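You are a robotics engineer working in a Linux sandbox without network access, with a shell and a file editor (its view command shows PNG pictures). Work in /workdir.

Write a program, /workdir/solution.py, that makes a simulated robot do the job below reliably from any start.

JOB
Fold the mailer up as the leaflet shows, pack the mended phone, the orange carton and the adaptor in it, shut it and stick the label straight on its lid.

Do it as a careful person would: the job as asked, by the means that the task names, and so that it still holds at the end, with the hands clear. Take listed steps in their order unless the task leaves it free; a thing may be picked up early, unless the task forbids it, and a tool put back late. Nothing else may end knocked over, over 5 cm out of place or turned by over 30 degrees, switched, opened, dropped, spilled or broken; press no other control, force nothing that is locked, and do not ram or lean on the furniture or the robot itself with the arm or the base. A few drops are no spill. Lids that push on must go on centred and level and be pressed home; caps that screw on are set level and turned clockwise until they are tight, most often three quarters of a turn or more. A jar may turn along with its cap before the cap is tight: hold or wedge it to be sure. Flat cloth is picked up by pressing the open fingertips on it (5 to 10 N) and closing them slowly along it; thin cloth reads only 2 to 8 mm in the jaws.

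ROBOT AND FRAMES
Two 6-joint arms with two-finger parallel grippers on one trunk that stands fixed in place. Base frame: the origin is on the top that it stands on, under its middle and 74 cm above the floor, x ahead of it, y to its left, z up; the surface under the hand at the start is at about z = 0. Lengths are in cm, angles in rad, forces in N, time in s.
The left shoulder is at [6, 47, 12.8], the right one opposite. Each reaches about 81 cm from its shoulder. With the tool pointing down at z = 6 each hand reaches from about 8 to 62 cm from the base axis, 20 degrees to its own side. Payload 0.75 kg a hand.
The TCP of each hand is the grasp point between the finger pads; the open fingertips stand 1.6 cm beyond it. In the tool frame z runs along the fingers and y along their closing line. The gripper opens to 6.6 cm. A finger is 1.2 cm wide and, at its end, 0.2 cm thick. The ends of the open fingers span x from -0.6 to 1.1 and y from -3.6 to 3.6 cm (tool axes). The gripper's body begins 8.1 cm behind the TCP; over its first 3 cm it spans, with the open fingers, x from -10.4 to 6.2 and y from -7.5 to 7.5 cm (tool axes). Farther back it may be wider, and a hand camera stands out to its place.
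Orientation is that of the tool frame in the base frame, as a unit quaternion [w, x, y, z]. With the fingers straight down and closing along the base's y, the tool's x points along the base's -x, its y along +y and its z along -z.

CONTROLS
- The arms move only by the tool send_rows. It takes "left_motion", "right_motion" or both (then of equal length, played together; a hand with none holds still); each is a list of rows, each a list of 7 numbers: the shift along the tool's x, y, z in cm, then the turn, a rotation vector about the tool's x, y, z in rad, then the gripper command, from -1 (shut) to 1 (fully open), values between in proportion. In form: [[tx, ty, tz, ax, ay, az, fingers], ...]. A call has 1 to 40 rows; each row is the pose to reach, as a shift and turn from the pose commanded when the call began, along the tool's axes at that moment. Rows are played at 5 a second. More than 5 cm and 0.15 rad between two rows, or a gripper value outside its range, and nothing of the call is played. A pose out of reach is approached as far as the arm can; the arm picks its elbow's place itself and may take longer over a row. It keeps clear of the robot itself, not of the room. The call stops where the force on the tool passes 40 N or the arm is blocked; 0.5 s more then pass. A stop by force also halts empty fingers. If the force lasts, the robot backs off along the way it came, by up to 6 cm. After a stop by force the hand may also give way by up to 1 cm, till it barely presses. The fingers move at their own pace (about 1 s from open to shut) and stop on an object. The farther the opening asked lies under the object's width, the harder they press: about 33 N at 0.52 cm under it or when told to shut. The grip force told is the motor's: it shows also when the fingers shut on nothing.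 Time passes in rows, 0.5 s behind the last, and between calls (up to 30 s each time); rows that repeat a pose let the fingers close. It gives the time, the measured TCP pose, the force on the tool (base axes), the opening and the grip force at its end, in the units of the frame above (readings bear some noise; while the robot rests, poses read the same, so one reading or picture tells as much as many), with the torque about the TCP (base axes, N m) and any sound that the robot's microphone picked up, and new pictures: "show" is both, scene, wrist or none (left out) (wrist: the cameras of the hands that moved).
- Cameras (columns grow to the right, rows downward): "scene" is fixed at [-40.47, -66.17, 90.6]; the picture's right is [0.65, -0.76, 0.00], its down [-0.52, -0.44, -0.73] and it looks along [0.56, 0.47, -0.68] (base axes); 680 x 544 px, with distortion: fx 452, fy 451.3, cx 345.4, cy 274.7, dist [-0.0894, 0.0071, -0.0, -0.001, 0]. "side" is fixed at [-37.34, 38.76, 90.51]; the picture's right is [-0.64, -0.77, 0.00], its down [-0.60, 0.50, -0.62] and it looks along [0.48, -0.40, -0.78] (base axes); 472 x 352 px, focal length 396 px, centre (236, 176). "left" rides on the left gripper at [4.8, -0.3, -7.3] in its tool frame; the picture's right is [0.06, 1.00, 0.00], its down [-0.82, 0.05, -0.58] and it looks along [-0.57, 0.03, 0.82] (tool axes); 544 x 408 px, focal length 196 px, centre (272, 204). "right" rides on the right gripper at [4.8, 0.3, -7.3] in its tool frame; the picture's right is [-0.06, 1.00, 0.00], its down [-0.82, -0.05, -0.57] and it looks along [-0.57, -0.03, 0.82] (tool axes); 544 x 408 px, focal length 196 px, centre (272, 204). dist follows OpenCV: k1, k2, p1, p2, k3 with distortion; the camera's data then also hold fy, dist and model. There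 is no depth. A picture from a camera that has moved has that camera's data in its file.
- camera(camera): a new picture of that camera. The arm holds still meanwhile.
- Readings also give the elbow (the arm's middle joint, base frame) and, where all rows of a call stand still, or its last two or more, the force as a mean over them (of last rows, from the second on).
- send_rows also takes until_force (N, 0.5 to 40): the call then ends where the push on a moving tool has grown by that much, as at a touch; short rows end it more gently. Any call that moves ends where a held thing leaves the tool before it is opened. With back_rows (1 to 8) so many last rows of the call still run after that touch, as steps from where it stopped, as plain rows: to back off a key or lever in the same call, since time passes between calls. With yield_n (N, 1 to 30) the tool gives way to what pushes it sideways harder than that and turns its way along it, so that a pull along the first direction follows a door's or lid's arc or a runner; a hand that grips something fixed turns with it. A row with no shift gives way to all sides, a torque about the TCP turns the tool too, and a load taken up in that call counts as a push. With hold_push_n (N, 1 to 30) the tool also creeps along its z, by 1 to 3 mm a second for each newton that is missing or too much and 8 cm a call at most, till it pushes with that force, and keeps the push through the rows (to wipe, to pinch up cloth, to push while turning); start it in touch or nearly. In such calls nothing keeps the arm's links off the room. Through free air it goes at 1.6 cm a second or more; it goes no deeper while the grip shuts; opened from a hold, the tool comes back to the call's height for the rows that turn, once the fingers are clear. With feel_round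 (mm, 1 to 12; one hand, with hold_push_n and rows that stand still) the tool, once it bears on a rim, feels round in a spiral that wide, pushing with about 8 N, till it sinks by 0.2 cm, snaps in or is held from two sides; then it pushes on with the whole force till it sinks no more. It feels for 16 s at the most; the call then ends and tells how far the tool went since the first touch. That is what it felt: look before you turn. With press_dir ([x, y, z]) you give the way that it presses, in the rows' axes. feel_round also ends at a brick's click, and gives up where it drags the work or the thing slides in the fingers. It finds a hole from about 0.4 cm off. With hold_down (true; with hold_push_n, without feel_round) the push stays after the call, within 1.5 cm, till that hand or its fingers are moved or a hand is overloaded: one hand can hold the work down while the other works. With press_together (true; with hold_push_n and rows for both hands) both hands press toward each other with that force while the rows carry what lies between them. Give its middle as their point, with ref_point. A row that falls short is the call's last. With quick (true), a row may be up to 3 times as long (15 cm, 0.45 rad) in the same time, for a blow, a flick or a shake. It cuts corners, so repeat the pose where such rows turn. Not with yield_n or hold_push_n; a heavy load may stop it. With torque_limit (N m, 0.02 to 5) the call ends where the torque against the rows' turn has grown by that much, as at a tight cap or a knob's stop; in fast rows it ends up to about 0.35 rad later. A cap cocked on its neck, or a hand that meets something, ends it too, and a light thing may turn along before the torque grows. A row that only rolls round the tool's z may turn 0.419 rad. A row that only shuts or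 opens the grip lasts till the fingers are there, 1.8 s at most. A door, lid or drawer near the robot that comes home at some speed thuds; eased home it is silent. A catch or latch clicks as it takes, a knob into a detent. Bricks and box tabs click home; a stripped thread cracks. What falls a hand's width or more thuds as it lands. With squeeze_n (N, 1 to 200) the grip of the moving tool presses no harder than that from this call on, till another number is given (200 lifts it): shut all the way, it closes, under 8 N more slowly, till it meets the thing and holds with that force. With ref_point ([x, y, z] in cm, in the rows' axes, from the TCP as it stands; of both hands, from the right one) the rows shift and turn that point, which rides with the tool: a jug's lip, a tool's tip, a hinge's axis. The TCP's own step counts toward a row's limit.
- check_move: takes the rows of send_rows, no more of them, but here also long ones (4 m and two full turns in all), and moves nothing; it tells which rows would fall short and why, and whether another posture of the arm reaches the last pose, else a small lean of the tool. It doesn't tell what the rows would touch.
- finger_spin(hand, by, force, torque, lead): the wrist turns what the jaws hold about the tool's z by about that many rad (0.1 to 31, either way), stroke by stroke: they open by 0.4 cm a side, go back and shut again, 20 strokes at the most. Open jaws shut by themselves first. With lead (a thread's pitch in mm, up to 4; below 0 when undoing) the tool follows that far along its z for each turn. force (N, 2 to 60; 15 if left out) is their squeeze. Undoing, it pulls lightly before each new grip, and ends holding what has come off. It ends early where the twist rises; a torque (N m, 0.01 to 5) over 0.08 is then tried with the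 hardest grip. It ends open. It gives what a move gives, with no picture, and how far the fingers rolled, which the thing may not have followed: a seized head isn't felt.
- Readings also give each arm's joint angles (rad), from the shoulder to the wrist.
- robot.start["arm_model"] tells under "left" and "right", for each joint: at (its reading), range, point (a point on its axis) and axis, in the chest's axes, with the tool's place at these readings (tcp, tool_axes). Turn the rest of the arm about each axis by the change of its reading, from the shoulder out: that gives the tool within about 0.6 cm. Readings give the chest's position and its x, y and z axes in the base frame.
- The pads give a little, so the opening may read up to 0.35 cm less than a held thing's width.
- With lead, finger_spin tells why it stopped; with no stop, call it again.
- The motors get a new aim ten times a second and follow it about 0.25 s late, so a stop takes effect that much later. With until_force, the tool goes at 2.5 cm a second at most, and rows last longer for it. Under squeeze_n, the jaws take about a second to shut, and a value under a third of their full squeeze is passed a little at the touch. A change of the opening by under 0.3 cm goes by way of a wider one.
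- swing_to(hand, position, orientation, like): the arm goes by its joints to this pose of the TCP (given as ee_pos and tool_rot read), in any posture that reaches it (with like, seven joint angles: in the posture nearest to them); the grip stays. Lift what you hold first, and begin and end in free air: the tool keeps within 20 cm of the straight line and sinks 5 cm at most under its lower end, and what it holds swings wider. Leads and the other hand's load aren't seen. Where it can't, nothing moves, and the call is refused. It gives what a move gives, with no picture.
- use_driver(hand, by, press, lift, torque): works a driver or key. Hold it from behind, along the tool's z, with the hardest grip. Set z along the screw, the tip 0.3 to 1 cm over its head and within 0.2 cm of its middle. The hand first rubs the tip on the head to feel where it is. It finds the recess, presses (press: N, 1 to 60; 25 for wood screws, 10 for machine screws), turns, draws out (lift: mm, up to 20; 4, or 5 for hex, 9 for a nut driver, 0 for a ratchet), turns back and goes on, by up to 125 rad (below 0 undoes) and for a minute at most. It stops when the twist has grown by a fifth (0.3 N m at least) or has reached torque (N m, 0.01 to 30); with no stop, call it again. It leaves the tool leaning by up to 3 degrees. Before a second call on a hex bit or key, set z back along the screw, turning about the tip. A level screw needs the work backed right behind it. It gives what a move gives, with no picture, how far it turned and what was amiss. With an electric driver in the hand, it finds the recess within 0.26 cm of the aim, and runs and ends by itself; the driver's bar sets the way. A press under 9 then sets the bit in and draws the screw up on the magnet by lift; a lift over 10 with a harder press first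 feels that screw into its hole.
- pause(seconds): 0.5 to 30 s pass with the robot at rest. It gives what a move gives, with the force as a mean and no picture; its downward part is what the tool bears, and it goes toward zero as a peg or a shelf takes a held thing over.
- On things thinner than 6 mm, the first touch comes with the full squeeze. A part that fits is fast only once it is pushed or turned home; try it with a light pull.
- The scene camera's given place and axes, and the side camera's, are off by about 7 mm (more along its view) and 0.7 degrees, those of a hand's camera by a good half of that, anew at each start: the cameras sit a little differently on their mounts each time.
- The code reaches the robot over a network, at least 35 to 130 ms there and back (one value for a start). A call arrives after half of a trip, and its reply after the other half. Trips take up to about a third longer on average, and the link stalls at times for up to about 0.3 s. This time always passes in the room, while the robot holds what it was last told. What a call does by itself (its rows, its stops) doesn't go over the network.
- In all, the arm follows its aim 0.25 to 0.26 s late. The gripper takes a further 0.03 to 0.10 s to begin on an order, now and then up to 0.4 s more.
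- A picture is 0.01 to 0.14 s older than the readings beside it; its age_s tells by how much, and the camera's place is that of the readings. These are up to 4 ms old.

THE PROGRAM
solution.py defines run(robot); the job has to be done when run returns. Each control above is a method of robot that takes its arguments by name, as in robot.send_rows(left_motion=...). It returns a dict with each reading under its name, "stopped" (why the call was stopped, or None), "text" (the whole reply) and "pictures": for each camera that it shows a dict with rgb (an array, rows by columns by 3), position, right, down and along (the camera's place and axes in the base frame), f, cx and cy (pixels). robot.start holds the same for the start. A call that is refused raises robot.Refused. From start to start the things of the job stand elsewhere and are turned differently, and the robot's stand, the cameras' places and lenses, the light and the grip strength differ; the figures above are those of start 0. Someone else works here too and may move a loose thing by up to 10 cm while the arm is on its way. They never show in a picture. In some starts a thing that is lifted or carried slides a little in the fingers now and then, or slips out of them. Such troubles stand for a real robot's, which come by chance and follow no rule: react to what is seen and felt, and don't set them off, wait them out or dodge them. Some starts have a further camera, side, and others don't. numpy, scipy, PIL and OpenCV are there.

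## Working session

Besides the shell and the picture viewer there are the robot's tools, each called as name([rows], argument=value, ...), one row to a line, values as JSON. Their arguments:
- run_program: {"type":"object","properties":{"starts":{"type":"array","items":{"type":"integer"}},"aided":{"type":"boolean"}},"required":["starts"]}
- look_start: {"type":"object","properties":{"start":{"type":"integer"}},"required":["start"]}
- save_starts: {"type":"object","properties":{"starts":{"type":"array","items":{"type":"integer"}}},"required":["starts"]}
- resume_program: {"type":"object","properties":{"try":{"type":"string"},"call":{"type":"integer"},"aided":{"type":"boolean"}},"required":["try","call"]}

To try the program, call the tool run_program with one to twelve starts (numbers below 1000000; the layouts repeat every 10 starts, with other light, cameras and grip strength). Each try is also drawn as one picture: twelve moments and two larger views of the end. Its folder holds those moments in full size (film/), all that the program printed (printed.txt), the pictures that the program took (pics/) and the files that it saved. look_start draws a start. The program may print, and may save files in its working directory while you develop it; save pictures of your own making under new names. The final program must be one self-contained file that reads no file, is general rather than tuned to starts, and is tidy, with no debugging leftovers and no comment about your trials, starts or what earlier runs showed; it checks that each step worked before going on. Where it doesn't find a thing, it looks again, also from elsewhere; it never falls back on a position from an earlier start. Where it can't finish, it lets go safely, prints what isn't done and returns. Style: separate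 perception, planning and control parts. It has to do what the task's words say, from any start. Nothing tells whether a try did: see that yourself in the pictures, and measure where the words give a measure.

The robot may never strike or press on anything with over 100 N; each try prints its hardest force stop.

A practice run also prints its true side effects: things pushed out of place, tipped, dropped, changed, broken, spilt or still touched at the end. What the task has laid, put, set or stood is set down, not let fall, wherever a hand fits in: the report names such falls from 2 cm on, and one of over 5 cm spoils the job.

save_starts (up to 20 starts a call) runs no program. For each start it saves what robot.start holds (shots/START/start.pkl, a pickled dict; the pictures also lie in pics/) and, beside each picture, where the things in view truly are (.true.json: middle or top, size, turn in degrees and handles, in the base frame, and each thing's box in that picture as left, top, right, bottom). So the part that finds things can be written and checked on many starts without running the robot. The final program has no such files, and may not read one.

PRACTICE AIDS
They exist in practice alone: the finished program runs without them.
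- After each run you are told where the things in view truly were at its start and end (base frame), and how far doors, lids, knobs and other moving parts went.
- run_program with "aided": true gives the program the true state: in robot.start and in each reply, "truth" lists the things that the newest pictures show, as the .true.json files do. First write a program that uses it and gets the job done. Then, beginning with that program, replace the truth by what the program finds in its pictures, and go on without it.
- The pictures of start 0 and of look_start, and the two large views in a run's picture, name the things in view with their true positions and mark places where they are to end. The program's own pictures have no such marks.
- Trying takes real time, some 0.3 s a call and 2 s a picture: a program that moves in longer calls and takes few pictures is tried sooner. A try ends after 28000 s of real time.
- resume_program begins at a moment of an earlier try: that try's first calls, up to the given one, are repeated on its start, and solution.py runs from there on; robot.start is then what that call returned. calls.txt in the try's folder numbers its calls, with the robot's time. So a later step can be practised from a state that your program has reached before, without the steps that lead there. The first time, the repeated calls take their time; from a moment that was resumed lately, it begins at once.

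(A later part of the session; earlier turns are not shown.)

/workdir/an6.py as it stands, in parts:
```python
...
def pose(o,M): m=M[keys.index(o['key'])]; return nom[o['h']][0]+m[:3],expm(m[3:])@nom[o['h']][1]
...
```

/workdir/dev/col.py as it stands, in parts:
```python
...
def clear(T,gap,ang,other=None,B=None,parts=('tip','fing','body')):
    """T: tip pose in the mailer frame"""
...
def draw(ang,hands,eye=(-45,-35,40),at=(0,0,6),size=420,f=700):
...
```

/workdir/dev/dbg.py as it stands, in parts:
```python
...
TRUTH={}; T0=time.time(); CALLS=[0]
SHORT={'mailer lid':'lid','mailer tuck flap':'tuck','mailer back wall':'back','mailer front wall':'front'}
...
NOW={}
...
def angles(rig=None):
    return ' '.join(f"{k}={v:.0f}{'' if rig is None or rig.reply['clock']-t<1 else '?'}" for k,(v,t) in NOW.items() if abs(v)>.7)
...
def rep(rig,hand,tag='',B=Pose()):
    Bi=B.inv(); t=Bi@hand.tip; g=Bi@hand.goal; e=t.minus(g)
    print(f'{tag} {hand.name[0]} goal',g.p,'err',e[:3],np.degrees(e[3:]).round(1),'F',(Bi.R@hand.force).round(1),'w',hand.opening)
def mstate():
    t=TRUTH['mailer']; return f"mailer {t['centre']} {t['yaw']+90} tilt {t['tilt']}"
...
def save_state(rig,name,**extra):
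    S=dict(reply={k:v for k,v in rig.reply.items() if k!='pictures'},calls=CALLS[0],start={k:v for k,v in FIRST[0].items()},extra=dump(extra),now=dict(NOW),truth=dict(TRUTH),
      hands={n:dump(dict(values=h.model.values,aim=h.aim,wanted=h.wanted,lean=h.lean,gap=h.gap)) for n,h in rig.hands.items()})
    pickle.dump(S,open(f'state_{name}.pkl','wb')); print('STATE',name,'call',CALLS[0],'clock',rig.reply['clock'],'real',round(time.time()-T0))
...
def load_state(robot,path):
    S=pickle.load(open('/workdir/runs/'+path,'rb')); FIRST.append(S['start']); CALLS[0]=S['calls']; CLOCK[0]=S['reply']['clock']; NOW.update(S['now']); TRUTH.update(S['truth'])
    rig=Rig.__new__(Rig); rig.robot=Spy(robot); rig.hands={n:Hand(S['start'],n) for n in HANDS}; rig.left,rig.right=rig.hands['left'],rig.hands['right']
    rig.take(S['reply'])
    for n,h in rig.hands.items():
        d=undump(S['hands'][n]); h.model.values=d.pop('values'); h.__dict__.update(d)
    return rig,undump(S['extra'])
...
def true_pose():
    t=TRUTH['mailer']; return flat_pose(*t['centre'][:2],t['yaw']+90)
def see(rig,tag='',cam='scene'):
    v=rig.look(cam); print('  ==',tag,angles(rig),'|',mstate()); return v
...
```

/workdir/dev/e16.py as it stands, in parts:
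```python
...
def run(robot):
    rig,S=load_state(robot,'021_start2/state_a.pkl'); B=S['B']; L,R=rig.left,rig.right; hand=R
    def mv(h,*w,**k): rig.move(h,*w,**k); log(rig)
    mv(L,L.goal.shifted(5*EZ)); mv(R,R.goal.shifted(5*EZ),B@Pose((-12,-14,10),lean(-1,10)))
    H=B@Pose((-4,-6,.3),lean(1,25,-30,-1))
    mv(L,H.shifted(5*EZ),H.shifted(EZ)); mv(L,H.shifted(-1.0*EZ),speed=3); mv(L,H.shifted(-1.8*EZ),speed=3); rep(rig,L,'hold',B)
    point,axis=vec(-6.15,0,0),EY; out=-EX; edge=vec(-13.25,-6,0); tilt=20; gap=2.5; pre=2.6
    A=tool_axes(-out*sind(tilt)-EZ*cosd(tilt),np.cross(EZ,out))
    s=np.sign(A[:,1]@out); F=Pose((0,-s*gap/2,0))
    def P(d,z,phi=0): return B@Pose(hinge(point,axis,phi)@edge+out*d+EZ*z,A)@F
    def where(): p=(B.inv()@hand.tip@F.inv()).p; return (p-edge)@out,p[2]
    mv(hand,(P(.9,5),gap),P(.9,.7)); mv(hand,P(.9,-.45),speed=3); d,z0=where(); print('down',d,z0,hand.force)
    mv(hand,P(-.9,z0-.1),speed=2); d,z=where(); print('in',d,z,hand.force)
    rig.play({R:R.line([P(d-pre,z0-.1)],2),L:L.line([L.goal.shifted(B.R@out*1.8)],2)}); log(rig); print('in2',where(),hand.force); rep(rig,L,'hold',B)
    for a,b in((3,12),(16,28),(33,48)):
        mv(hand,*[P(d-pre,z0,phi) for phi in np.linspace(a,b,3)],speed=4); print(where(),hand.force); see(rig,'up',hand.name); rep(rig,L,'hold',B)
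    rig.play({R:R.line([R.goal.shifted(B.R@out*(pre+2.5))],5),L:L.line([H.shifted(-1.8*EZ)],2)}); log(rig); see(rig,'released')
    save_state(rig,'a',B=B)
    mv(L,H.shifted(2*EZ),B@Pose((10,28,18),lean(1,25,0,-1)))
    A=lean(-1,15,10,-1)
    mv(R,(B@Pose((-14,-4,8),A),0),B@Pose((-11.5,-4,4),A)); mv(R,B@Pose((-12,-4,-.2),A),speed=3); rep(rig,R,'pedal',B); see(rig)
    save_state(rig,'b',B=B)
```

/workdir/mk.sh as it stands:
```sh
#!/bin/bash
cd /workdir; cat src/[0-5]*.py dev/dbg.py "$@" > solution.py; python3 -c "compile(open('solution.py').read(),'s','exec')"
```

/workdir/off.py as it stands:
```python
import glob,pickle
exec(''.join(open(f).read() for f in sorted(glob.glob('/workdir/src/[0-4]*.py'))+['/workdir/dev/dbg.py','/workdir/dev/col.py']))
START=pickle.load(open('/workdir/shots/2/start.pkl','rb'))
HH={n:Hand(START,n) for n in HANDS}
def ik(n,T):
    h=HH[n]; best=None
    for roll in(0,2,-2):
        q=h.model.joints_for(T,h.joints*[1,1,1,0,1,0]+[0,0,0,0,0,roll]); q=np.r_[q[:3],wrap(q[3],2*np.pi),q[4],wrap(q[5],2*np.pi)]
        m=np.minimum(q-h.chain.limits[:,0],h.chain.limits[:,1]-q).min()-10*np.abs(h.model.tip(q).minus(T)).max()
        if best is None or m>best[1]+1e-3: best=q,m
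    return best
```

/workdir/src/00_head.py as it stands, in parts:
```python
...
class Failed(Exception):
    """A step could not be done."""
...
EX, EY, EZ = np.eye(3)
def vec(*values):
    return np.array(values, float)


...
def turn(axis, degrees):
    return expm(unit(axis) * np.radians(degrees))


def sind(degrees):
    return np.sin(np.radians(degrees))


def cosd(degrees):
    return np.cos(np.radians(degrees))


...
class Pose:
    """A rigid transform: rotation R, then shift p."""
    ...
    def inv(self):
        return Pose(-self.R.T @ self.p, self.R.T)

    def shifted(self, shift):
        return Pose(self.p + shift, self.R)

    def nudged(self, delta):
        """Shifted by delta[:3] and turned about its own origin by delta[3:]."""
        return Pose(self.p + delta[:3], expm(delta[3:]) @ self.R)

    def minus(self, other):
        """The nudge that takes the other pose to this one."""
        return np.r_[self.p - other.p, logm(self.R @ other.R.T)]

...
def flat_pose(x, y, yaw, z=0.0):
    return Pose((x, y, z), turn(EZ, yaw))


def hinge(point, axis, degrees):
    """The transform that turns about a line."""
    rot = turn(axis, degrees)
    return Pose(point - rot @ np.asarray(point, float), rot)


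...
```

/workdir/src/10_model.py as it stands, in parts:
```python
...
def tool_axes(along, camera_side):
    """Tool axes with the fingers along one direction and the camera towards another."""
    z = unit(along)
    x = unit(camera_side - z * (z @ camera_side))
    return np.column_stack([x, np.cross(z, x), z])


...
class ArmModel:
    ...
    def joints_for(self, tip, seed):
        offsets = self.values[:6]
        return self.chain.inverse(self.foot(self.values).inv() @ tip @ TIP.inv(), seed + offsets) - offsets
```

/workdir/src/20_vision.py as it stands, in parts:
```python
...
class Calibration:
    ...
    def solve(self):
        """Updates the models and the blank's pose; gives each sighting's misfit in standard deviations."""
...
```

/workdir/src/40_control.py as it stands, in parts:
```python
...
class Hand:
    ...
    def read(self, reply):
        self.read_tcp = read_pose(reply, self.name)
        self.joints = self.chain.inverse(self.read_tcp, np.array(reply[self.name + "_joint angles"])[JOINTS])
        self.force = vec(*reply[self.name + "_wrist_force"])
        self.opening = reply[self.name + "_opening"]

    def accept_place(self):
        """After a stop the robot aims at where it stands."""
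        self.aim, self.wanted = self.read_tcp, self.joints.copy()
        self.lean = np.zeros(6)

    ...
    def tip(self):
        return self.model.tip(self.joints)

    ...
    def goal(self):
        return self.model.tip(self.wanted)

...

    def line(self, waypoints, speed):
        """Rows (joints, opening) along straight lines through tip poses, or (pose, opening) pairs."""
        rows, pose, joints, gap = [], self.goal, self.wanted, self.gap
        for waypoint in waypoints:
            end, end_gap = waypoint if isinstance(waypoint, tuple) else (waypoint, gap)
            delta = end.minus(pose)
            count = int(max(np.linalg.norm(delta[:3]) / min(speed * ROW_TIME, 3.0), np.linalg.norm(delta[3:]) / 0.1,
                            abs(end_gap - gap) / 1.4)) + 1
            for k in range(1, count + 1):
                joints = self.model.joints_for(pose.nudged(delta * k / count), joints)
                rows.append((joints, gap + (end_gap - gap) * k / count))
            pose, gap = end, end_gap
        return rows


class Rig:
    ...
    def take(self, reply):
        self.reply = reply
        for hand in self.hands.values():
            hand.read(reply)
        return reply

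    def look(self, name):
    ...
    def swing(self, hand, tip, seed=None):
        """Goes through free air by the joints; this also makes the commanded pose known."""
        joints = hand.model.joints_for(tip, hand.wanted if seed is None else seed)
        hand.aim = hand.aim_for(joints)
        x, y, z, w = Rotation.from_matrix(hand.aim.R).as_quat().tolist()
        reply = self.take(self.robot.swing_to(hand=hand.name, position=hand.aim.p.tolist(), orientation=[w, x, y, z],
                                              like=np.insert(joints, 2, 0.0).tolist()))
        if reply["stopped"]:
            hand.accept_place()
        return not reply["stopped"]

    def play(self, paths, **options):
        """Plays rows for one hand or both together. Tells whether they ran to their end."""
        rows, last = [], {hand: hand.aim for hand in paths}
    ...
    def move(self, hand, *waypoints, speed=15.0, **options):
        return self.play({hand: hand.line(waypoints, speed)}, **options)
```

```bash
cd /workdir
cat >> dev/dbg.py <<'E'
def stance(azimuth,tilt,spin=0):
    out=vec(cosd(azimuth),sind(azimuth),0)
    return tool_axes(-out*sind(tilt)-EZ*cosd(tilt),out*cosd(tilt)-EZ*sind(tilt))@turn(EZ,spin)
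def st(hand,az,tilt,spin=0): return stance(hand.side*az,tilt,hand.side*spin)
def hold(rig,hand,B,u,v,A,depth=1.3,via=(),z=.3):
    H=B@Pose((u,v,z),A); up=-H.R[:,2]*.5+EZ*.5
    rig.move(hand,*via,(H.shifted(8*up),0),H.shifted(EZ*.8)); rig.move(hand,H.shifted(-depth*EZ),speed=3); rep(rig,hand,'hold',B)
def lift(rig,hand,h=8):
    rig.move(hand,hand.goal.shifted(2*EZ),hand.goal.shifted(2*EZ+(h-2)*(EZ*.5-.5*hand.goal.R[:,2])))
def full():
    t=TRUTH['mailer']; return f"{t['centre']} {t['yaw']+90} tilt {t['tilt']} {t['foot_top_z']}"
def mid(n): return TRUTH[[k for k,v in SHORT.items() if v==n][0]]['centre']
E
cat > dev/e17.py <<'E'
def poke_side(rig,hand,B,pre=.8,top=65,tilt=20,gap=3):
    s=hand.side; A=st(hand,90,tilt,-90); out=vec(0,s,0)
    F=Pose((0,-np.sign(A[:,1]@out)*gap/2,0))
    def P(r,phi,z): return B@Pose(vec(0,s*(18.1+r*cosd(phi)),z+r*sind(phi)),A)@F
    def where(): p=(B.inv()@hand.tip@F.inv()).p; return abs(p[1])-18.1,p[2]
    rig.move(hand,(P(7.7,0,6),gap),P(7.7,0,.7)); rig.move(hand,P(7.7,0,-.45),speed=3); r,z0=where(); print('down',r,z0,hand.force)
    rig.move(hand,P(6.85-.5,0,z0-.1),speed=2); r,z=where(); print('in',r,z,hand.force)
    rig.move(hand,P(r-pre,0,z0-.1),*[P(r-pre,phi,z0) for phi in np.linspace(5,top/2,4)],speed=3); print(where(),hand.force); see(rig,'half',hand.name)
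    rig.move(hand,*[P(r-pre,phi,z0) for phi in np.linspace(top/2,top,5)[1:]],speed=3); print(where(),hand.force); see(rig,'up',hand.name)
    rig.move(hand,hand.goal.shifted(B.R@out*4+EZ),speed=5); see(rig,'released',hand.name)
def run(robot):
    rig,S=load_state(robot,'021_start2/state_a.pkl'); B=S['B']; L,R=rig.left,rig.right
    rig.play({h:h.line([h.goal.shifted(8*EZ)],15) for h in(L,R)}); rig.move(L,B@Pose((3,27,12),st(L,90,20,-90)))
    hold(rig,R,B,0,14.5,st(R,90,35,0),1.5)
    poke_side(rig,L,B)
    save_state(rig,'a',B=B)
    lift(rig,R); rig.move(R,B@Pose((-14,-18,16),st(R,130,40,-90)))
    a=NOW['innerL'][0]+NOW['topL'][0]; A=st(L,90,10,-90); B=true_pose()
    def P(phi,r=5.3): return B@Pose((1,18.1+r*cosd(phi),.3+r*sind(phi)),A)
    rig.move(L,(L.goal.shifted(4*EZ),0),P(a+25)); rig.move(L,P(a),P(a/2),P(-8),speed=5); rep(rig,L,'pedal',B); see(rig); print(full(),mid('front'),mid('lid'),mid('innerR'))
    save_state(rig,'b',B=B)
E
./mk.sh dev/e17.py
```

```text
(no output)
```

resume_program(try="021_start2", call=29, aided=true)

```text
start 2: the program ran to its end; ended at 94 s after 18 calls; force stops 1, the hardest at 40 N; side effects: send box left inner is still touched; picture: runs/025_start2/film.png
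truly, at the start (base frame, cm): mailer middle [19.9, -4.8, 0.2], turned -102.0 degrees; mended phone middle [6.2, 21.9, 0.8], turned -108.0 degrees; mailer inside top [20.3, -4.9, 0.3], turned -102.0 degrees; orange carton middle [6.2, 33.3, 0.8], turned -110.0 degrees; adaptor middle [27.7, 23.9, 1.1], turned -108.0 degrees; label middle [24.0, -46.6, 7.5], turned -78.0 degrees; mailer lid middle [38.7, -8.9, 0.2], turned to -0.0 degrees (shut 90.0, open 0.0); mailer back wall middle [29.4, -6.9, 0.2], turned to -0.0 degrees (shut 90.0, open 0.0); mailer right lid wing middle [36.2, -20.5, 0.2], turned to 0.0 degrees (shut 90.0, open 0.0); mailer right back ear middle [26.6, -19.3, 0.2], turned to 0.0 degrees (shut 90.0, open 0.0); mailer tuck flap middle [47.7, -10.9, 0.2], turned to -0.0 degrees (shut 90.0, open 0.0); mailer left lid wing middle [41.3, 2.6, 0.2], turned to 0.0 degrees (shut 90.0, open 0.0); mailer left inner wall middle [24.6, 16.3, 0.2], turned to 0.0 degrees (shut 90.0, open 0.0); mailer right outer wall middle [17.0, -18.4, 0.2], turned to 0.0 degrees (shut 90.0, open 0.0); mailer left back ear middle [32.0, 5.6, 0.2], turned to 0.0 degrees (shut 90.0, open 0.0); mailer left wall top middle [23.7, 12.5, 0.2], turned to 0.0 degrees (shut 90.0, open 0.0)
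truly, at the end (base frame, cm): mailer middle [25.1, -7.1, 0.2], turned -92.0 degrees; mended phone middle [6.2, 21.9, 0.8], turned -108.0 degrees; mailer inside top [25.5, -7.1, 0.3], turned -92.0 degrees; orange carton middle [6.2, 33.3, 0.8], turned -110.0 degrees; adaptor middle [27.7, 23.9, 1.1], turned -108.0 degrees; label middle [24.0, -46.6, 7.5], turned -78.0 degrees; mailer left inner wall middle [25.8, 14.5, 0.2], turned to -0.0 degrees (shut 90.0, open 0.0); mailer left wall top middle [25.7, 10.7, 0.2], turned to 0.0 degrees (shut 90.0, open 0.0); mailer left outer wall middle [25.5, 6.8, 0.2], turned to -0.0 degrees (shut 90.0, open 0.0); mailer left back ear middle [35.0, 5.3, 0.2], turned to 0.0 degrees (shut 90.0, open 0.0); mailer left front ear middle [15.9, 6.0, 0.2], turned to 0.0 degrees (shut 90.0, open 0.0); mailer right front ear middle [15.1, -19.5, 0.2], turned to 0.0 degrees (shut 90.0, open 0.0); mailer left lid wing middle [44.7, 4.1, 0.2], turned to 0.0 degrees (shut 90.0, open 0.0); mailer right wall top middle [24.5, -24.9, 0.2], turned to 0.0 degrees (shut 90.0, open 0.0); mailer right inner wall middle [24.3, -28.7, 0.2], turned to 0.0 degrees (shut 90.0, open 0.0); mailer right outer wall middle [24.6, -21.0, 0.2], turned to 0.0 degrees (shut 90.0, open 0.0)
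truly, parts that move: mailer lid turns from 90 (shut) to 0 (open) degrees: -0 at the start, -0 to -0 on the way, 0 at the end; mailer back wall turns from 90 (shut) to 0 (open) degrees: -0 at the start, -0 to -0 on the way, -0 at the end; mailer right lid wing turns from 90 (shut) to 0 (open) degrees: 0 at the start, 0 to 0 on the way, -0 at the end; mailer right back ear turns from 90 (shut) to 0 (open) degrees: 0 at the start, 0 to 0.1 on the way, 0.1 at the end; mailer tuck flap turns from 90 (shut) to 0 (open) degrees: -0 at the start, -0 to -0 on the way, -0 at the end; mailer left lid wing turns from 90 (shut) to 0 (open) degrees: 0 at the start, 0 to 0 on the way, 0 at the end; mailer left inner wall turns from 90 (shut) to 0 (open) degrees: 0 at the start, 0 to 0 on the way, -0 at the end; mailer right outer wall turns from 90 (shut) to 0 (open) degrees: 0 at the start, 0 to 0 on the way, 0 at the end
hold r goal [-0.  14.5 -1.2] err [0.1  0.42 1.56] [ 1.6 -0.3  0.1] F [-2.1 -7.2 18.9] w 0.0
down 7.739358256156432 0.005667905857333344 [-2.4  7.4 21.8]
   >> call 36 stopped in row 4 (left hand): the force on the tool passed its limit at 40 N (the readings are from after the stop); the commanded pose is now the measured one
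in 7.492334874856816 0.11661764482725412 [ 2.1 -1.6  0.5]
(np.float64(5.389119924899802), np.float64(4.097890745763488)) [ 1.6  0.1 -7.5]
  == half  | mailer [25.0, -7.1, 0.2] -2.0 tilt 0
(np.float64(3.22652726270875), np.float64(6.3478439806924385)) [-5.4 13.8 -2.6]
  == up  | mailer [25.1, -7.1, 0.2] -2.0 tilt 0
  == released  | mailer [25.1, -7.1, 0.2] -2.0 tilt 0
STATE a call 42 clock 84.3 real 37
pedal l goal [ 1.   23.35 -0.44] err [ 0.23 -0.21  0.61] [-0.7 -0.6  0. ] F [-0.2  1.8 14.9] w 0.0
  ==   | mailer [25.1, -7.1, 0.2] -2.0 tilt 0
[25.1, -7.1, 0.2] -2.0 tilt 0 [0.0, 0.3] [15.4, -6.8, 0.2] [44.3, -7.8, 0.2] [24.3, -28.7, 0.2]
STATE b call 47 clock 94.2 real 49
```

```bash
cd /workdir && cat > dev/e18.py <<'E'
def poke_front(rig,hand,B,crease,top,tilt,pre,gap,v=-6,steps=1,back=False):
    out=-EX; edge=vec(-13.25,v,0); A=stance(180,tilt,90)
    F=Pose((0,-np.sign(A[:,1]@out)*gap/2,0))
    def P(d,z,phi=0): return B@Pose(hinge(vec(crease,0,0),EY,phi)@edge+out*d+EZ*z,A)@F
    def where(): p=(B.inv()@hand.tip@F.inv()).p; return round((p-edge)@out,2),round(p[2],2)
    rig.move(hand,(P(.9,2),gap),P(.9,.7)); rig.move(hand,P(.9,-.4),speed=3); d,z0=where()
    rig.move(hand,P(-pre*.8,z0-.1),speed=2); d,z=where(); print('tilt',tilt,'pre',pre,'z0',z0,'in',d,z,'waist',(hand.joints-hand.wanted)[0]*1000)
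    for k in range(steps):
        rig.move(hand,*[P(d-pre,z0,top*(k+f)/steps) for f in(1/3,2/3,1)],speed=4); rig.look(hand.name); rig.look('left') if crease>0 else 0
        print('    ',*where(),'waist',round((hand.joints-hand.wanted)[0]*1000),angles(rig),mstate())
    if back:
        rig.move(hand,P(d-pre,z0+.2,0),speed=3) if NOW['front'][0]>3 else 0
        rig.move(hand,hand.goal.shifted(B.R@out*(pre+1.5)),speed=4); rig.move(hand,P(-1,1.5),P(-1,0),P(-1,1.5),speed=5)
    else: rig.move(hand,hand.goal.shifted(B.R@out*(pre+5.5)),speed=4)
def run(robot):
    rig,S=load_state(robot,'021_start2/state_a.pkl'); B=S['B']; L,R=rig.left,rig.right
    rig.play({h:h.line([h.goal.shifted(8*EZ)],15) for h in(L,R)}); rig.move(R,B@Pose((-14,-8,8),stance(180,10,90)))
    hold(rig,L,B,-3,-6,st(L,45,33,-45),1.8)
    for tilt,gap in((5,6),(12,4),(20,3),(30,3)):
        poke_front(rig,R,true_pose(),-6.15,19,tilt,1.7,gap,back=True)
    B=true_pose(); lift(rig,L,4); hold(rig,L,B,8.7,-6,st(L,65,28,-65),1.6)
    save_state(rig,'a',B=B)
    poke_front(rig,R,B,6.15,40,8,1.8,5,steps=3); see(rig); print(full())
    save_state(rig,'b',B=B)
E
./mk.sh dev/e18.py
```

```text
(no output)
```

resume_program(try="021_start2", call=29, aided=true)

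```text
start 2: the program ran to its end; ended at 131 s after 49 calls; force stops 0; side effects: send box back is still touched; picture: runs/026_start2/film.png
truly, at the start (base frame, cm): mailer middle [19.9, -4.8, 0.2], turned -102.0 degrees; mended phone middle [6.2, 21.9, 0.8], turned -108.0 degrees; mailer inside top [20.3, -4.9, 0.3], turned -102.0 degrees; orange carton middle [6.2, 33.3, 0.8], turned -110.0 degrees; adaptor middle [27.7, 23.9, 1.1], turned -108.0 degrees; label middle [24.0, -46.6, 7.5], turned -78.0 degrees; mailer lid middle [38.7, -8.9, 0.2], turned to -0.0 degrees (shut 90.0, open 0.0); mailer back wall middle [29.4, -6.9, 0.2], turned to -0.0 degrees (shut 90.0, open 0.0); mailer right lid wing middle [36.2, -20.5, 0.2], turned to 0.0 degrees (shut 90.0, open 0.0); mailer right back ear middle [26.6, -19.3, 0.2], turned to 0.0 degrees (shut 90.0, open 0.0); mailer tuck flap middle [47.7, -10.9, 0.2], turned to -0.0 degrees (shut 90.0, open 0.0); mailer left lid wing middle [41.3, 2.6, 0.2], turned to 0.0 degrees (shut 90.0, open 0.0); mailer left inner wall middle [24.6, 16.3, 0.2], turned to 0.0 degrees (shut 90.0, open 0.0); mailer right outer wall middle [17.0, -18.4, 0.2], turned to 0.0 degrees (shut 90.0, open 0.0); mailer left back ear middle [32.0, 5.6, 0.2], turned to 0.0 degrees (shut 90.0, open 0.0); mailer left wall top middle [23.7, 12.5, 0.2], turned to 0.0 degrees (shut 90.0, open 0.0)
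truly, at the end (base frame, cm): mailer middle [25.1, -7.3, 0.2], turned -92.0 degrees; mended phone middle [6.2, 21.9, 0.8], turned -108.0 degrees; mailer inside top [25.5, -7.3, 0.3], turned -92.0 degrees; orange carton middle [6.2, 33.3, 0.8], turned -110.0 degrees; adaptor middle [27.7, 23.9, 1.1], turned -108.0 degrees; label middle [24.0, -46.6, 7.5], turned -78.0 degrees; mailer back wall middle [34.8, -7.6, 0.2], turned to 0.0 degrees (shut 90.0, open 0.0); mailer right back ear middle [34.2, -20.4, 0.2], turned to 0.0 degrees (shut 90.0, open 0.0); mailer lid middle [44.3, -7.9, 0.2], turned to 0.0 degrees (shut 90.0, open 0.0); mailer right lid wing middle [44.0, -19.8, 0.2], turned to 0.0 degrees (shut 90.0, open 0.0); mailer right outer wall middle [24.6, -21.2, 0.2], turned to 0.0 degrees (shut 90.0, open 0.0); mailer right wall top middle [24.5, -25.1, 0.2], turned to 0.0 degrees (shut 90.0, open 0.0); mailer left back ear middle [35.0, 5.2, 0.2], turned to 0.0 degrees (shut 90.0, open 0.0); mailer right inner wall middle [24.4, -28.9, 0.2], turned to 0.0 degrees (shut 90.0, open 0.0); mailer front wall middle [15.4, -7.0, 0.2], turned to 0.0 degrees (shut 90.0, open 0.0); mailer right front ear middle [15.1, -19.8, 0.2], turned to 0.0 degrees (shut 90.0, open 0.0)
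truly, parts that move: mailer lid turns from 90 (shut) to 0 (open) degrees: -0 at the start, -0 to -0 on the way, 0 at the end; mailer back wall turns from 90 (shut) to 0 (open) degrees: -0 at the start, -0 to -0 on the way, 0 at the end; mailer right lid wing turns from 90 (shut) to 0 (open) degrees: 0 at the start, 0 to 0 on the way, 0 at the end; mailer right back ear turns from 90 (shut) to 0 (open) degrees: 0 at the start, 0 to 0.1 on the way, 0 at the end; mailer tuck flap turns from 90 (shut) to 0 (open) degrees: -0 at the start, -0 to -0 on the way, -0 at the end; mailer left lid wing turns from 90 (shut) to 0 (open) degrees: 0 at the start, 0 to 0 on the way, 0 at the end; mailer left inner wall turns from 90 (shut) to 0 (open) degrees: 0 at the start, 0 to 0 on the way, 0 at the end; mailer right outer wall turns from 90 (shut) to 0 (open) degrees: 0 at the start, 0 to 0 on the way, 0 at the end
hold l goal [-3.  -6.  -1.5] err [-0.13 -0.31  1.72] [-1.2  0.8  0.3] F [ 3.4 -0.3 20.4] w 0.0
   >> call 34 right hand out of reach, approached as far as the arm can: row 2 (row 2: joint 6 at its end (1 is at the shoulder); short by 1.3 cm and 0.017 rad)
   >> call 36 right hand out of reach, approached as far as the arm can: row 5 (row 5: joint 6 at its end (1 is at the shoulder); short by 0.6 cm and 0.017 rad)
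tilt 5 pre 1.7 z0 5.22 in 3.15 6.73 waist 178.59752190724177
     5.74 8.88 waist 194  mailer [25.0, -7.2, 0.2] -2.0 tilt 0
tilt 12 pre 1.7 z0 0.98 in 2.69 2.53 waist 174.57298312734991
     4.9 4.73 waist 185  mailer [25.0, -7.2, 0.2] -2.0 tilt 0
tilt 20 pre 1.7 z0 0.95 in 2.8 2.44 waist 173.2172998677568
     4.93 4.61 waist 177  mailer [25.0, -7.2, 0.2] -2.0 tilt 0
tilt 30 pre 1.7 z0 1.02 in 2.75 2.45 waist 170.9089647988611
     5.07 4.68 waist 175  mailer [25.0, -7.3, 0.2] -2.0 tilt 0
hold l goal [ 8.17 -4.95 -1.46] err [ 0.01 -0.5   1.62] [-1.7 -0.3  0.1] F [ 12.3 -18.1   4. ] w 0.0
STATE a call 64 clock 117.7 real 91
tilt 8 pre 1.8 z0 0.91 in 2.7 2.4 waist 171.5416595917254
     4.84 6.73 waist 189  mailer [25.1, -7.3, 0.2] -2.0 tilt 0
     3.53 11.15 waist 193  mailer [25.1, -7.3, 0.2] -2.0 tilt 0
   >> call 74 right hand out of reach, approached as far as the arm can: row 5 (row 5: joint 6 at its end (1 is at the shoulder); short by 0.8 cm and 0.0 rad)
     2.33 13.93 waist 229  mailer [25.1, -7.3, 0.2] -2.0 tilt 0
  ==   | mailer [25.1, -7.3, 0.2] -2.0 tilt 0
[25.1, -7.3, 0.2] -2.0 tilt 0 [0.0, 0.3]
STATE b call 78 clock 131.1 real 115
```

```bash
cd /workdir && python3 - <<'E'
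s=open('src/40_control.py').read()
s=s.replace("""                joints = self.model.joints_for(pose.nudged(delta * k / count), joints)
""","""                joints = self.solve(pose.nudged(delta * k / count), joints)
""")
s=s.replace("""    def line(self, waypoints, speed):""",'''    def solve(self, tip, seed):
        joints, limits = self.model.joints_for(tip, seed), self.chain.limits
        if (np.abs(self.model.tip(joints).minus(tip)).max() > 0.02
                or (joints < limits[:, 0] + 0.04).any() or (joints > limits[:, 1] - 0.04).any()):
            raise Failed(f"the {self.name} hand cannot reach {tip.p.round(1)} (joints {joints.round(2)})")
        return joints

    def line(self, waypoints, speed):''')
s=s.replace("""                    hand.accept_place()
                return False
""","""                    hand.accept_place()
                return False
            if "out of reach" in self.reply["text"]:
                raise Failed("an arm fell short of its path")
""")
open('src/40_control.py','w').write(s)
s=open('dev/e18.py').read()
s=s.replace('stance(180,tilt,90)','stance(180,tilt,-90)').replace('stance(180,10,90)','stance(180,10,-90)').replace("8.7,-6,st(L,65,28,-65)","8.7,-3.5,st(L,85,35,-85)").replace("-3,-6,st(L,45,33,-45)","-3,-5,st(L,55,35,-55)")
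open('dev/e18.py','w').write(s)
exec(open('off.py').read())
B=flat_pose(25,-7.1,-2)
print(ik('left',B@Pose((8.7,-3.5,-1.3),stance(85,35,-85))),ik('left',B@Pose((-3,-5,-1.3),stance(55,35,-55))))
E
./mk.sh dev/e18.py
```

```text
(array([1.  , 0.86, 1.11, 0.56, 0.76, 0.46]), np.float64(0.3662052238101794)) (array([ 1.13,  0.87,  1.09,  0.66,  0.99, -0.45]), np.float64(0.3544799017615071))
```

resume_program(try="021_start2", call=29, aided=true)

```text
start 2: the program ran to its end; ended at 128 s after 49 calls; force stops 0; side effects: send box back is still touched; picture: runs/027_start2/film.png
truly, at the start (base frame, cm): mailer middle [19.9, -4.8, 0.2], turned -102.0 degrees; mended phone middle [6.2, 21.9, 0.8], turned -108.0 degrees; mailer inside top [20.3, -4.9, 0.3], turned -102.0 degrees; orange carton middle [6.2, 33.3, 0.8], turned -110.0 degrees; adaptor middle [27.7, 23.9, 1.1], turned -108.0 degrees; label middle [24.0, -46.6, 7.5], turned -78.0 degrees; mailer lid middle [38.7, -8.9, 0.2], turned to -0.0 degrees (shut 90.0, open 0.0); mailer back wall middle [29.4, -6.9, 0.2], turned to -0.0 degrees (shut 90.0, open 0.0); mailer right lid wing middle [36.2, -20.5, 0.2], turned to 0.0 degrees (shut 90.0, open 0.0); mailer right back ear middle [26.6, -19.3, 0.2], turned to 0.0 degrees (shut 90.0, open 0.0); mailer tuck flap middle [47.7, -10.9, 0.2], turned to -0.0 degrees (shut 90.0, open 0.0); mailer left lid wing middle [41.3, 2.6, 0.2], turned to 0.0 degrees (shut 90.0, open 0.0); mailer left inner wall middle [24.6, 16.3, 0.2], turned to 0.0 degrees (shut 90.0, open 0.0); mailer right outer wall middle [17.0, -18.4, 0.2], turned to 0.0 degrees (shut 90.0, open 0.0); mailer left back ear middle [32.0, 5.6, 0.2], turned to 0.0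 degrees (shut 90.0, open 0.0); mailer left wall top middle [23.7, 12.5, 0.2], turned to 0.0 degrees (shut 90.0, open 0.0)
truly, at the end (base frame, cm): mailer middle [25.2, -7.3, 1.0], turned -92.0 degrees; mended phone middle [6.2, 21.9, 0.8], turned -108.0 degrees; mailer inside top [25.7, -7.3, 1.1], turned -92.0 degrees; orange carton middle [6.2, 33.3, 0.8], turned -110.0 degrees; adaptor middle [27.7, 23.9, 1.1], turned -108.0 degrees; label middle [24.0, -46.6, 7.5], turned -78.0 degrees; mailer back wall middle [34.9, -7.6, 0.2], turned to 7.6 degrees (shut 90.0, open 0.0); mailer right back ear middle [34.4, -20.3, 0.2], turned to 0.1 degrees (shut 90.0, open 0.0); mailer lid middle [44.4, -7.8, 0.2], turned to 0.1 degrees (shut 90.0, open 0.0); mailer right lid wing middle [44.1, -19.7, 0.2], turned to 0.1 degrees (shut 90.0, open 0.0); mailer front wall middle [15.7, -7.0, 2.3], turned to 0.7 degrees (shut 90.0, open 0.0); mailer right outer wall middle [24.9, -21.2, 1.0], turned to 0.9 degrees (shut 90.0, open 0.0); mailer right front ear middle [15.4, -19.8, 2.3], turned to 0.0 degrees (shut 90.0, open 0.0); mailer left back ear middle [35.1, 5.2, 0.2], turned to 0.0 degrees (shut 90.0, open 0.0); mailer right wall top middle [24.8, -25.1, 1.1], turned to 0.0 degrees (shut 90.0, open 0.0); mailer left lid wing middle [44.8, 4.0, 0.2], turned to 0.1 degrees (shut 90.0, open 0.0)
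truly, parts that move: mailer lid turns from 90 (shut) to 0 (open) degrees: -0 at the start, -0 to 0.4 on the way, 0.1 at the end; mailer back wall turns from 90 (shut) to 0 (open) degrees: -0 at the start, -0 to 39.5 on the way, 7.6 at the end; mailer right lid wing turns from 90 (shut) to 0 (open) degrees: 0 at the start, 0 to 0.1 on the way, 0.1 at the end; mailer right back ear turns from 90 (shut) to 0 (open) degrees: 0 at the start, 0 to 0.1 on the way, 0.1 at the end; mailer tuck flap turns from 90 (shut) to 0 (open) degrees: -0 at the start, -0 to -0 on the way, -0 at the end; mailer left lid wing turns from 90 (shut) to 0 (open) degrees: 0 at the start, 0 to 0.1 on the way, 0.1 at the end; mailer left inner wall turns from 90 (shut) to 0 (open) degrees: 0 at the start, 0 to 0 on the way, 0 at the end; mailer right outer wall turns from 90 (shut) to 0 (open) degrees: 0 at the start, 0 to 0.9 on the way, 0.9 at the end
hold l goal [-3.  -5.  -1.5] err [ 0.17 -0.38  1.71] [-1.4  0.6  0.6] F [ 1.3  4.5 21.5] w 0.0
tilt 5 pre 1.7 z0 0.45 in 0.7 0.79 waist 48.504068462539074
     -1.2 2.44 waist 1  mailer [25.0, -7.1, 0.2] -2.0 tilt 0
tilt 12 pre 1.7 z0 -0.19 in 0.01 -0.19 waist 34.20248022467787
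     -2.18 2.19 waist -6  mailer [25.0, -7.2, 0.2] -2.0 tilt 0
tilt 20 pre 1.7 z0 -0.18 in 0.11 -0.16 waist 37.99204217207386
     -1.97 2.13 waist -1  mailer [25.1, -7.2, 0.2] -2.0 tilt 0
tilt 30 pre 1.7 z0 -0.15 in 0.1 -0.13 waist 36.74025815292503
     -1.9 2.25 waist 3 front=1 mailer [25.1, -7.2, 0.2] -2.0 tilt 0
hold l goal [ 8.7 -3.5 -1.3] err [-0.08 -0.32  1.36] [-1.3  0.   0.4] F [-5.6  9.7 13.4] w 0.0
STATE a call 64 clock 114.7 real 90
tilt 8 pre 1.8 z0 -0.23 in 0.09 -0.2 waist 41.62295013007067
     -0.5 4.13 waist 41 back=11 front=5 mailer [25.3, -7.2, 1.4] -2.0 tilt 11
     -2.13 8.54 waist 36 back=24 front=7 mailer [25.8, -7.3, 2.7] -2.0 tilt 24
     -5.03 12.62 waist 26 back=40 front=7 mailer [26.7, -7.3, 4.1] -2.0 tilt 40
  ==  back=8 outerR=1 | mailer [25.2, -7.3, 1.0] -2.0 tilt 8
[25.2, -7.3, 1.0] -2.0 tilt 8 [0.0, 1.9]
STATE b call 78 clock 127.8 real 114
```

```bash
cd /workdir
cat > dev/e19.py <<'E'
def run(robot):
    rig,S=load_state(robot,'027_start2/state_b.pkl'); B=S['B']; L,R=rig.left,rig.right
    gap=3; A=stance(180,35,-90); F=Pose((0,-np.sign(A[:,1]@-EX)*gap/2,0))
    def P(u,z): return B@Pose((u,-7,z),A)@F
    def Q(phi,r=5.5): return P(-6.15-r*cosd(phi),.15+r*sind(phi))
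    rig.move(R,(P(-15,4),gap),P(-14.5,.7),P(-12.3,.7),speed=10)
    lift(rig,L,6); hold(rig,L,B,-3.2,0,st(L,35,40,-35),1.8); see(rig,'held','right')
    save_state(rig,'a',B=B); now=5
    for top,dwell in((40,0),(70,0),(70,6),(100,0),(118,0),(118,4)):
        rig.move(R,*[Q(a) for a in np.linspace(now,top,5)],speed=5); rep(rig,R,'top',B)
        if dwell: rig.take(rig.robot.pause(seconds=dwell))
        see(rig,f'top {top}','left'); now=max(top-45,5)
        rig.move(R,*[Q(a) for a in np.linspace(top,now,5)],speed=5); see(rig,'rest','left')
    rig.take(rig.robot.pause(seconds=15)); see(rig,'later','left')
    save_state(rig,'b',B=B)
E
python3 - <<'E'
exec(open('off.py').read())
B=flat_pose(25,-7.1,-2)
H=Pose((-3.2,0,.3),stance(35,40,-35)); gap=3; A=stance(180,35,-90); F=Pose((0,-np.sign(A[:,1]@-EX)*gap/2,0))
for phi in(5,60,118):
    T=Pose((-6.15-5.5*cosd(phi),-7,.15+5.5*sind(phi)),A)@F
    print(clear(H,0,dict(front=phi,back=8),(T,3),B),'\n',clear(T,3,dict(front=phi,back=8),(H,0),B),ik('right',B@T)[1])
print(ik('left',B@H))
E
./mk.sh dev/e19.py
```

```text
tip: base -0.1 table -0.0 | fing: base 0.5 table 0.8 | body: back 3.0 base 3.3 
 tip: front -0.1 table 0.5 | fing: front 0.5 table 1.4 | body: pole 0.1 table 5.2 0.9776315122385799
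tip: base -0.1 table -0.0 | fing: base 0.5 table 0.8 | body: back 3.0 base 3.3 
 tip: front -0.1 frontearR 2.2 | fing: front 0.1 frontearR 2.1 | body: pole 2.6 OTHER 7.3 1.0222132487601576
tip: base -0.1 table -0.0 | fing: front 0.2 base 0.5 | body: front 2.1 OTHER 2.8 
 tip: front -0.1 frontearR 2.4 | fing: front 1.3 frontearR 2.5 | body: OTHER 2.8 pole 7.2 1.0245702566283872
(array([ 1.04,  0.84,  1.12,  0.74,  1.25, -1.19]), np.float64(0.38152975920101406))
```

resume_program(try="027_start2", call=78, aided=true)

```text
start 2: the program ran to its end; ended at 193 s after 33 calls; force stops 0; side effects: send box is still touched; send box front is still touched; picture: runs/028_start2/film.png
truly, at the start (base frame, cm): mailer middle [19.9, -4.8, 0.2], turned -102.0 degrees; mended phone middle [6.2, 21.9, 0.8], turned -108.0 degrees; mailer inside top [20.3, -4.9, 0.3], turned -102.0 degrees; orange carton middle [6.2, 33.3, 0.8], turned -110.0 degrees; adaptor middle [27.7, 23.9, 1.1], turned -108.0 degrees; label middle [24.0, -46.6, 7.5], turned -78.0 degrees; mailer lid middle [38.7, -8.9, 0.2], turned to -0.0 degrees (shut 90.0, open 0.0); mailer back wall middle [29.4, -6.9, 0.2], turned to -0.0 degrees (shut 90.0, open 0.0); mailer right lid wing middle [36.2, -20.5, 0.2], turned to 0.0 degrees (shut 90.0, open 0.0); mailer right back ear middle [26.6, -19.3, 0.2], turned to 0.0 degrees (shut 90.0, open 0.0); mailer tuck flap middle [47.7, -10.9, 0.2], turned to -0.0 degrees (shut 90.0, open 0.0); mailer left lid wing middle [41.3, 2.6, 0.2], turned to 0.0 degrees (shut 90.0, open 0.0); mailer left inner wall middle [24.6, 16.3, 0.2], turned to 0.0 degrees (shut 90.0, open 0.0); mailer right outer wall middle [17.0, -18.4, 0.2], turned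 to 0.0 degrees (shut 90.0, open 0.0); mailer left back ear middle [32.0, 5.6, 0.2], turned to 0.0 degrees (shut 90.0, open 0.0); mailer left wall top middle [23.7, 12.5, 0.2], turned to 0.0 degrees (shut 90.0, open 0.0)
truly, at the end (base frame, cm): mailer middle [25.3, -7.7, 0.2], turned -90.0 degrees; mended phone middle [6.2, 21.9, 0.8], turned -108.0 degrees; mailer inside top [25.7, -7.7, 0.3], turned -90.0 degrees; orange carton middle [6.2, 33.3, 0.8], turned -110.0 degrees; adaptor middle [27.7, 23.9, 1.1], turned -108.0 degrees; label middle [24.0, -46.6, 7.5], turned -78.0 degrees; mailer front wall middle [18.1, -7.6, 3.5], turned to 71.5 degrees (shut 90.0, open 0.0); mailer right front ear middle [18.0, -20.4, 3.4], turned to 0.0 degrees (shut 90.0, open 0.0); mailer back wall middle [35.0, -7.7, 0.8], turned to 9.8 degrees (shut 90.0, open 0.0); mailer right outer wall middle [25.2, -21.6, 0.2], turned to 0.0 degrees (shut 90.0, open 0.0); mailer left front ear middle [18.2, 5.1, 3.4], turned to 0.0 degrees (shut 90.0, open 0.0); mailer left outer wall middle [25.4, 6.2, 0.2], turned to 0.2 degrees (shut 90.0, open 0.0); mailer right wall top middle [25.2, -25.5, 0.2], turned to -0.0 degrees (shut 90.0, open 0.0); mailer left back ear middle [34.9, 5.0, 0.7], turned to 0.0 degrees (shut 90.0, open 0.0); mailer left wall top middle [25.5, 10.1, 0.2], turned to -0.0 degrees (shut 90.0, open 0.0); mailer right back ear middle [34.8, -20.5, 0.7], turned to 0.1 degrees (shut 90.0, open 0.0)
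truly, parts that move: mailer lid turns from 90 (shut) to 0 (open) degrees: -0 at the start, -0 to 0.4 on the way, 0 at the end; mailer back wall turns from 90 (shut) to 0 (open) degrees: -0 at the start, -0 to 39.5 on the way, 9.8 at the end; mailer right lid wing turns from 90 (shut) to 0 (open) degrees: 0 at the start, 0 to 0.1 on the way, 0.1 at the end; mailer right back ear turns from 90 (shut) to 0 (open) degrees: 0 at the start, 0 to 0.1 on the way, 0.1 at the end; mailer tuck flap turns from 90 (shut) to 0 (open) degrees: -0 at the start, -0 to -0 on the way, -0 at the end; mailer left lid wing turns from 90 (shut) to 0 (open) degrees: 0 at the start, 0 to 0.1 on the way, 0.1 at the end; mailer left inner wall turns from 90 (shut) to 0 (open) degrees: 0 at the start, 0 to 0 on the way, 0 at the end; mailer right outer wall turns from 90 (shut) to 0 (open) degrees: 0 at the start, 0 to 0.9 on the way, 0 at the end
hold l goal [-3.2  0.  -1.5] err [ 0.05 -0.15  1.86] [-0.9  1.3  0.5] F [ 3.1  5.9 22.1] w 0.0
  == held back=10 front=16 | mailer [25.2, -7.4, 0.2] -1.0 tilt 0
STATE a call 83 clock 138.0 real 122
top r goal [-9.13 -7.    4.55] err [-0.6  -0.01 -0.38] [-0.7  0.6  0.6] F [ -2.1  -3.3 -10.5] w 3.08
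  == top 40 back=10 front=38 | mailer [25.2, -7.5, 0.2] -1.0 tilt 0
  == rest back=10 front=17 | mailer [25.3, -7.5, 0.2] -1.0 tilt 0
top r goal [-6.8  -7.    6.18] err [-0.77  0.12 -0.23] [-0.2  0.5  1.1] F [-4.4 -1.2 -7.1] w 3.08
  == top 70 back=10 front=62 | mailer [25.3, -7.5, 0.2] -1.0 tilt 0
  == rest back=10 front=32 | mailer [25.3, -7.5, 0.2] -1.0 tilt 0
top r goal [-6.8  -7.    6.18] err [-0.6   0.07 -0.21] [-0.6  0.1  0.9] F [-4.  -2.2 -8.7] w 3.08
  == top 70 back=10 front=66 | mailer [25.3, -7.6, 0.2] -1.0 tilt 0
  == rest back=10 front=36 | mailer [25.3, -7.6, 0.2] -1.0 tilt 0
top r goal [-3.97 -7.    6.43] err [-0.62  0.4   0.11] [0.3 0.2 1.1] F [ -3.6 -10.1   2.4] w 3.02
  == top 100 back=10 front=92 | mailer [25.3, -7.6, 0.2] -1.0 tilt 0
  == rest back=10 front=56 | mailer [25.3, -7.6, 0.2] -1.0 tilt 0
top r goal [-2.34 -7.    5.87] err [-0.64  0.31  0.16] [0.3 0.1 1. ] F [-4.4  1.9  6.5] w 3.0
  == top 118 back=10 front=110 | mailer [25.3, -7.6, 0.2] 0.0 tilt 0
  == rest back=10 front=72 | mailer [25.3, -7.6, 0.2] 0.0 tilt 0
top r goal [-2.34 -7.    5.87] err [-0.48  0.36  0.2 ] [0.4 0.1 0.9] F [-3.2  1.5  7.2] w 2.98
  == top 118 back=10 front=112 | mailer [25.3, -7.6, 0.2] 0.0 tilt 0
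  == rest back=10 front=73 | mailer [25.3, -7.6, 0.2] 0.0 tilt 0
  == later back=10 front=72 | mailer [25.3, -7.7, 0.2] 0.0 tilt 0
STATE b call 111 clock 193.3 real 198
```

```bash
cd /workdir
cat > dev/e20.py <<'E'
def run(robot):
    rig,S=load_state(robot,'028_start2/state_b.pkl'); B=true_pose(); L,R=rig.left,rig.right
    gap=3; A=stance(180,35,-90); F=Pose((0,-np.sign(A[:,1]@-EX)*gap/2,0))
    def P(u,z): return B@Pose((u,-7,z),A)@F
    def Q(phi,r=5.5): return P(-6.15-r*cosd(phi),.15+r*sind(phi))
    rig.move(R,Q(55),speed=5); see(rig,'free','left')
    lift(rig,L,4); hold(rig,L,B,1,3,st(L,50,35,-50),1.4); now=55
    for top in(130,145,160):
        rig.move(R,*[Q(a) for a in np.linspace(now,top,7)],speed=8); rep(rig,R,'top',B)
        see(rig,f'top {top}','left'); now=top-62
        rig.move(R,*[Q(a) for a in np.linspace(top,now,5)],speed=8); see(rig,'rest','left')
        if 85<NOW['front'][0]: break
    rig.take(rig.robot.pause(seconds=30)); see(rig,'later','left')
    save_state(rig,'b',B=B)
E
./mk.sh dev/e20.py
```

```text
(no output)
```

resume_program(try="028_start2", call=111, aided=true)

```text
start 2: the program ran to its end; ended at 238 s after 15 calls; force stops 0; side effects: send box is still touched; send box front is still touched; picture: runs/029_start2/film.png
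truly, at the start (base frame, cm): mailer middle [19.9, -4.8, 0.2], turned -102.0 degrees; mended phone middle [6.2, 21.9, 0.8], turned -108.0 degrees; mailer inside top [20.3, -4.9, 0.3], turned -102.0 degrees; orange carton middle [6.2, 33.3, 0.8], turned -110.0 degrees; adaptor middle [27.7, 23.9, 1.1], turned -108.0 degrees; label middle [24.0, -46.6, 7.5], turned -78.0 degrees; mailer lid middle [38.7, -8.9, 0.2], turned to -0.0 degrees (shut 90.0, open 0.0); mailer back wall middle [29.4, -6.9, 0.2], turned to -0.0 degrees (shut 90.0, open 0.0); mailer right lid wing middle [36.2, -20.5, 0.2], turned to 0.0 degrees (shut 90.0, open 0.0); mailer right back ear middle [26.6, -19.3, 0.2], turned to 0.0 degrees (shut 90.0, open 0.0); mailer tuck flap middle [47.7, -10.9, 0.2], turned to -0.0 degrees (shut 90.0, open 0.0); mailer left lid wing middle [41.3, 2.6, 0.2], turned to 0.0 degrees (shut 90.0, open 0.0); mailer left inner wall middle [24.6, 16.3, 0.2], turned to 0.0 degrees (shut 90.0, open 0.0); mailer right outer wall middle [17.0, -18.4, 0.2], turned to 0.0 degrees (shut 90.0, open 0.0); mailer left back ear middle [32.0, 5.6, 0.2], turned to 0.0 degrees (shut 90.0, open 0.0); mailer left wall top middle [23.7, 12.5, 0.2], turned to 0.0 degrees (shut 90.0, open 0.0)
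truly, at the end (base frame, cm): mailer middle [25.4, -7.8, 0.2], turned -90.0 degrees; mended phone middle [6.2, 21.9, 0.8], turned -108.0 degrees; mailer inside top [25.8, -7.8, 0.3], turned -90.0 degrees; orange carton middle [6.2, 33.3, 0.8], turned -110.0 degrees; adaptor middle [27.7, 23.9, 1.1], turned -108.0 degrees; label middle [24.0, -46.6, 7.5], turned -78.0 degrees; mailer right front ear middle [18.9, -20.5, 3.6], turned to -0.5 degrees (shut 90.0, open 0.0); mailer front wall middle [19.0, -7.8, 3.7], turned to 86.4 degrees (shut 90.0, open 0.0); mailer back wall middle [35.0, -7.9, 0.8], turned to 9.8 degrees (shut 90.0, open 0.0); mailer left outer wall middle [25.5, 6.1, 0.2], turned to 0.0 degrees (shut 90.0, open 0.0); mailer left back ear middle [35.0, 4.9, 0.7], turned to 0.0 degrees (shut 90.0, open 0.0); mailer right outer wall middle [25.3, -21.7, 0.2], turned to 0.0 degrees (shut 90.0, open 0.0); mailer left front ear middle [19.1, 5.0, 3.6], turned to -0.5 degrees (shut 90.0, open 0.0); mailer left wall top middle [25.5, 10.0, 0.2], turned to -0.0 degrees (shut 90.0, open 0.0); mailer right wall top middle [25.2, -25.6, 0.2], turned to -0.0 degrees (shut 90.0, open 0.0); mailer lid middle [44.4, -7.9, 2.3], turned to -0.8 degrees (shut 90.0, open 0.0)
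truly, parts that move: mailer lid turns from 90 (shut) to 0 (open) degrees: -0 at the start, -0.8 to 0.1 on the way, -0.8 at the end; mailer back wall turns from 90 (shut) to 0 (open) degrees: -0 at the start, -0 to 9.8 on the way, 9.8 at the end; mailer right lid wing turns from 90 (shut) to 0 (open) degrees: 0 at the start, 0 to 0.1 on the way, 0.1 at the end; mailer right back ear turns from 90 (shut) to 0 (open) degrees: 0 at the start, 0 to 0.1 on the way, 0.1 at the end; mailer tuck flap turns from 90 (shut) to 0 (open) degrees: -0 at the start, -0 to -0 on the way, -0 at the end; mailer left lid wing turns from 90 (shut) to 0 (open) degrees: 0 at the start, 0 to 0.1 on the way, 0.1 at the end; mailer left inner wall turns from 90 (shut) to 0 (open) degrees: 0 at the start, 0 to 0 on the way, 0 at the end; mailer right outer wall turns from 90 (shut) to 0 (open) degrees: 0 at the start, 0 to 0.9 on the way, 0 at the end
  == free back=10 front=64 | mailer [25.3, -7.7, 0.2] 0.0 tilt 0
hold l goal [ 1.   3.  -1.1] err [ 0.15 -0.14  1.39] [-1.1  0.5  0.4] F [ 0.5  7.1 19.7] w 0.0
top r goal [-1.39 -7.    5.22] err [-0.36  0.23  0.13] [ 0.1 -0.1  0.5] F [-3.1  1.5  6.9] w 3.0
  == top 130 lid=-1? back=10 front=128 | mailer [25.3, -7.7, 0.2] 0.0 tilt 0
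  == rest lid=-1 back=10 front=72 | mailer [25.3, -7.7, 0.2] 0.0 tilt 0
top r goal [-0.42 -7.    4.17] err [-0.51  0.21  0.4 ] [ 0.1 -0.3  0.8] F [-6.1 -0.1 12.2] w 2.96
  == top 145 lid=-1? back=10 front=140 frontearL=-8 frontearR=-8 | mailer [25.3, -7.7, 0.2] 0.0 tilt 0
  == rest lid=-1 back=10 front=87 | mailer [25.3, -7.7, 0.2] 0.0 tilt 0
  == later lid=-1 back=10 front=86 | mailer [25.4, -7.8, 0.2] 0.0 tilt 0
STATE b call 126 clock 237.5 real 122
```

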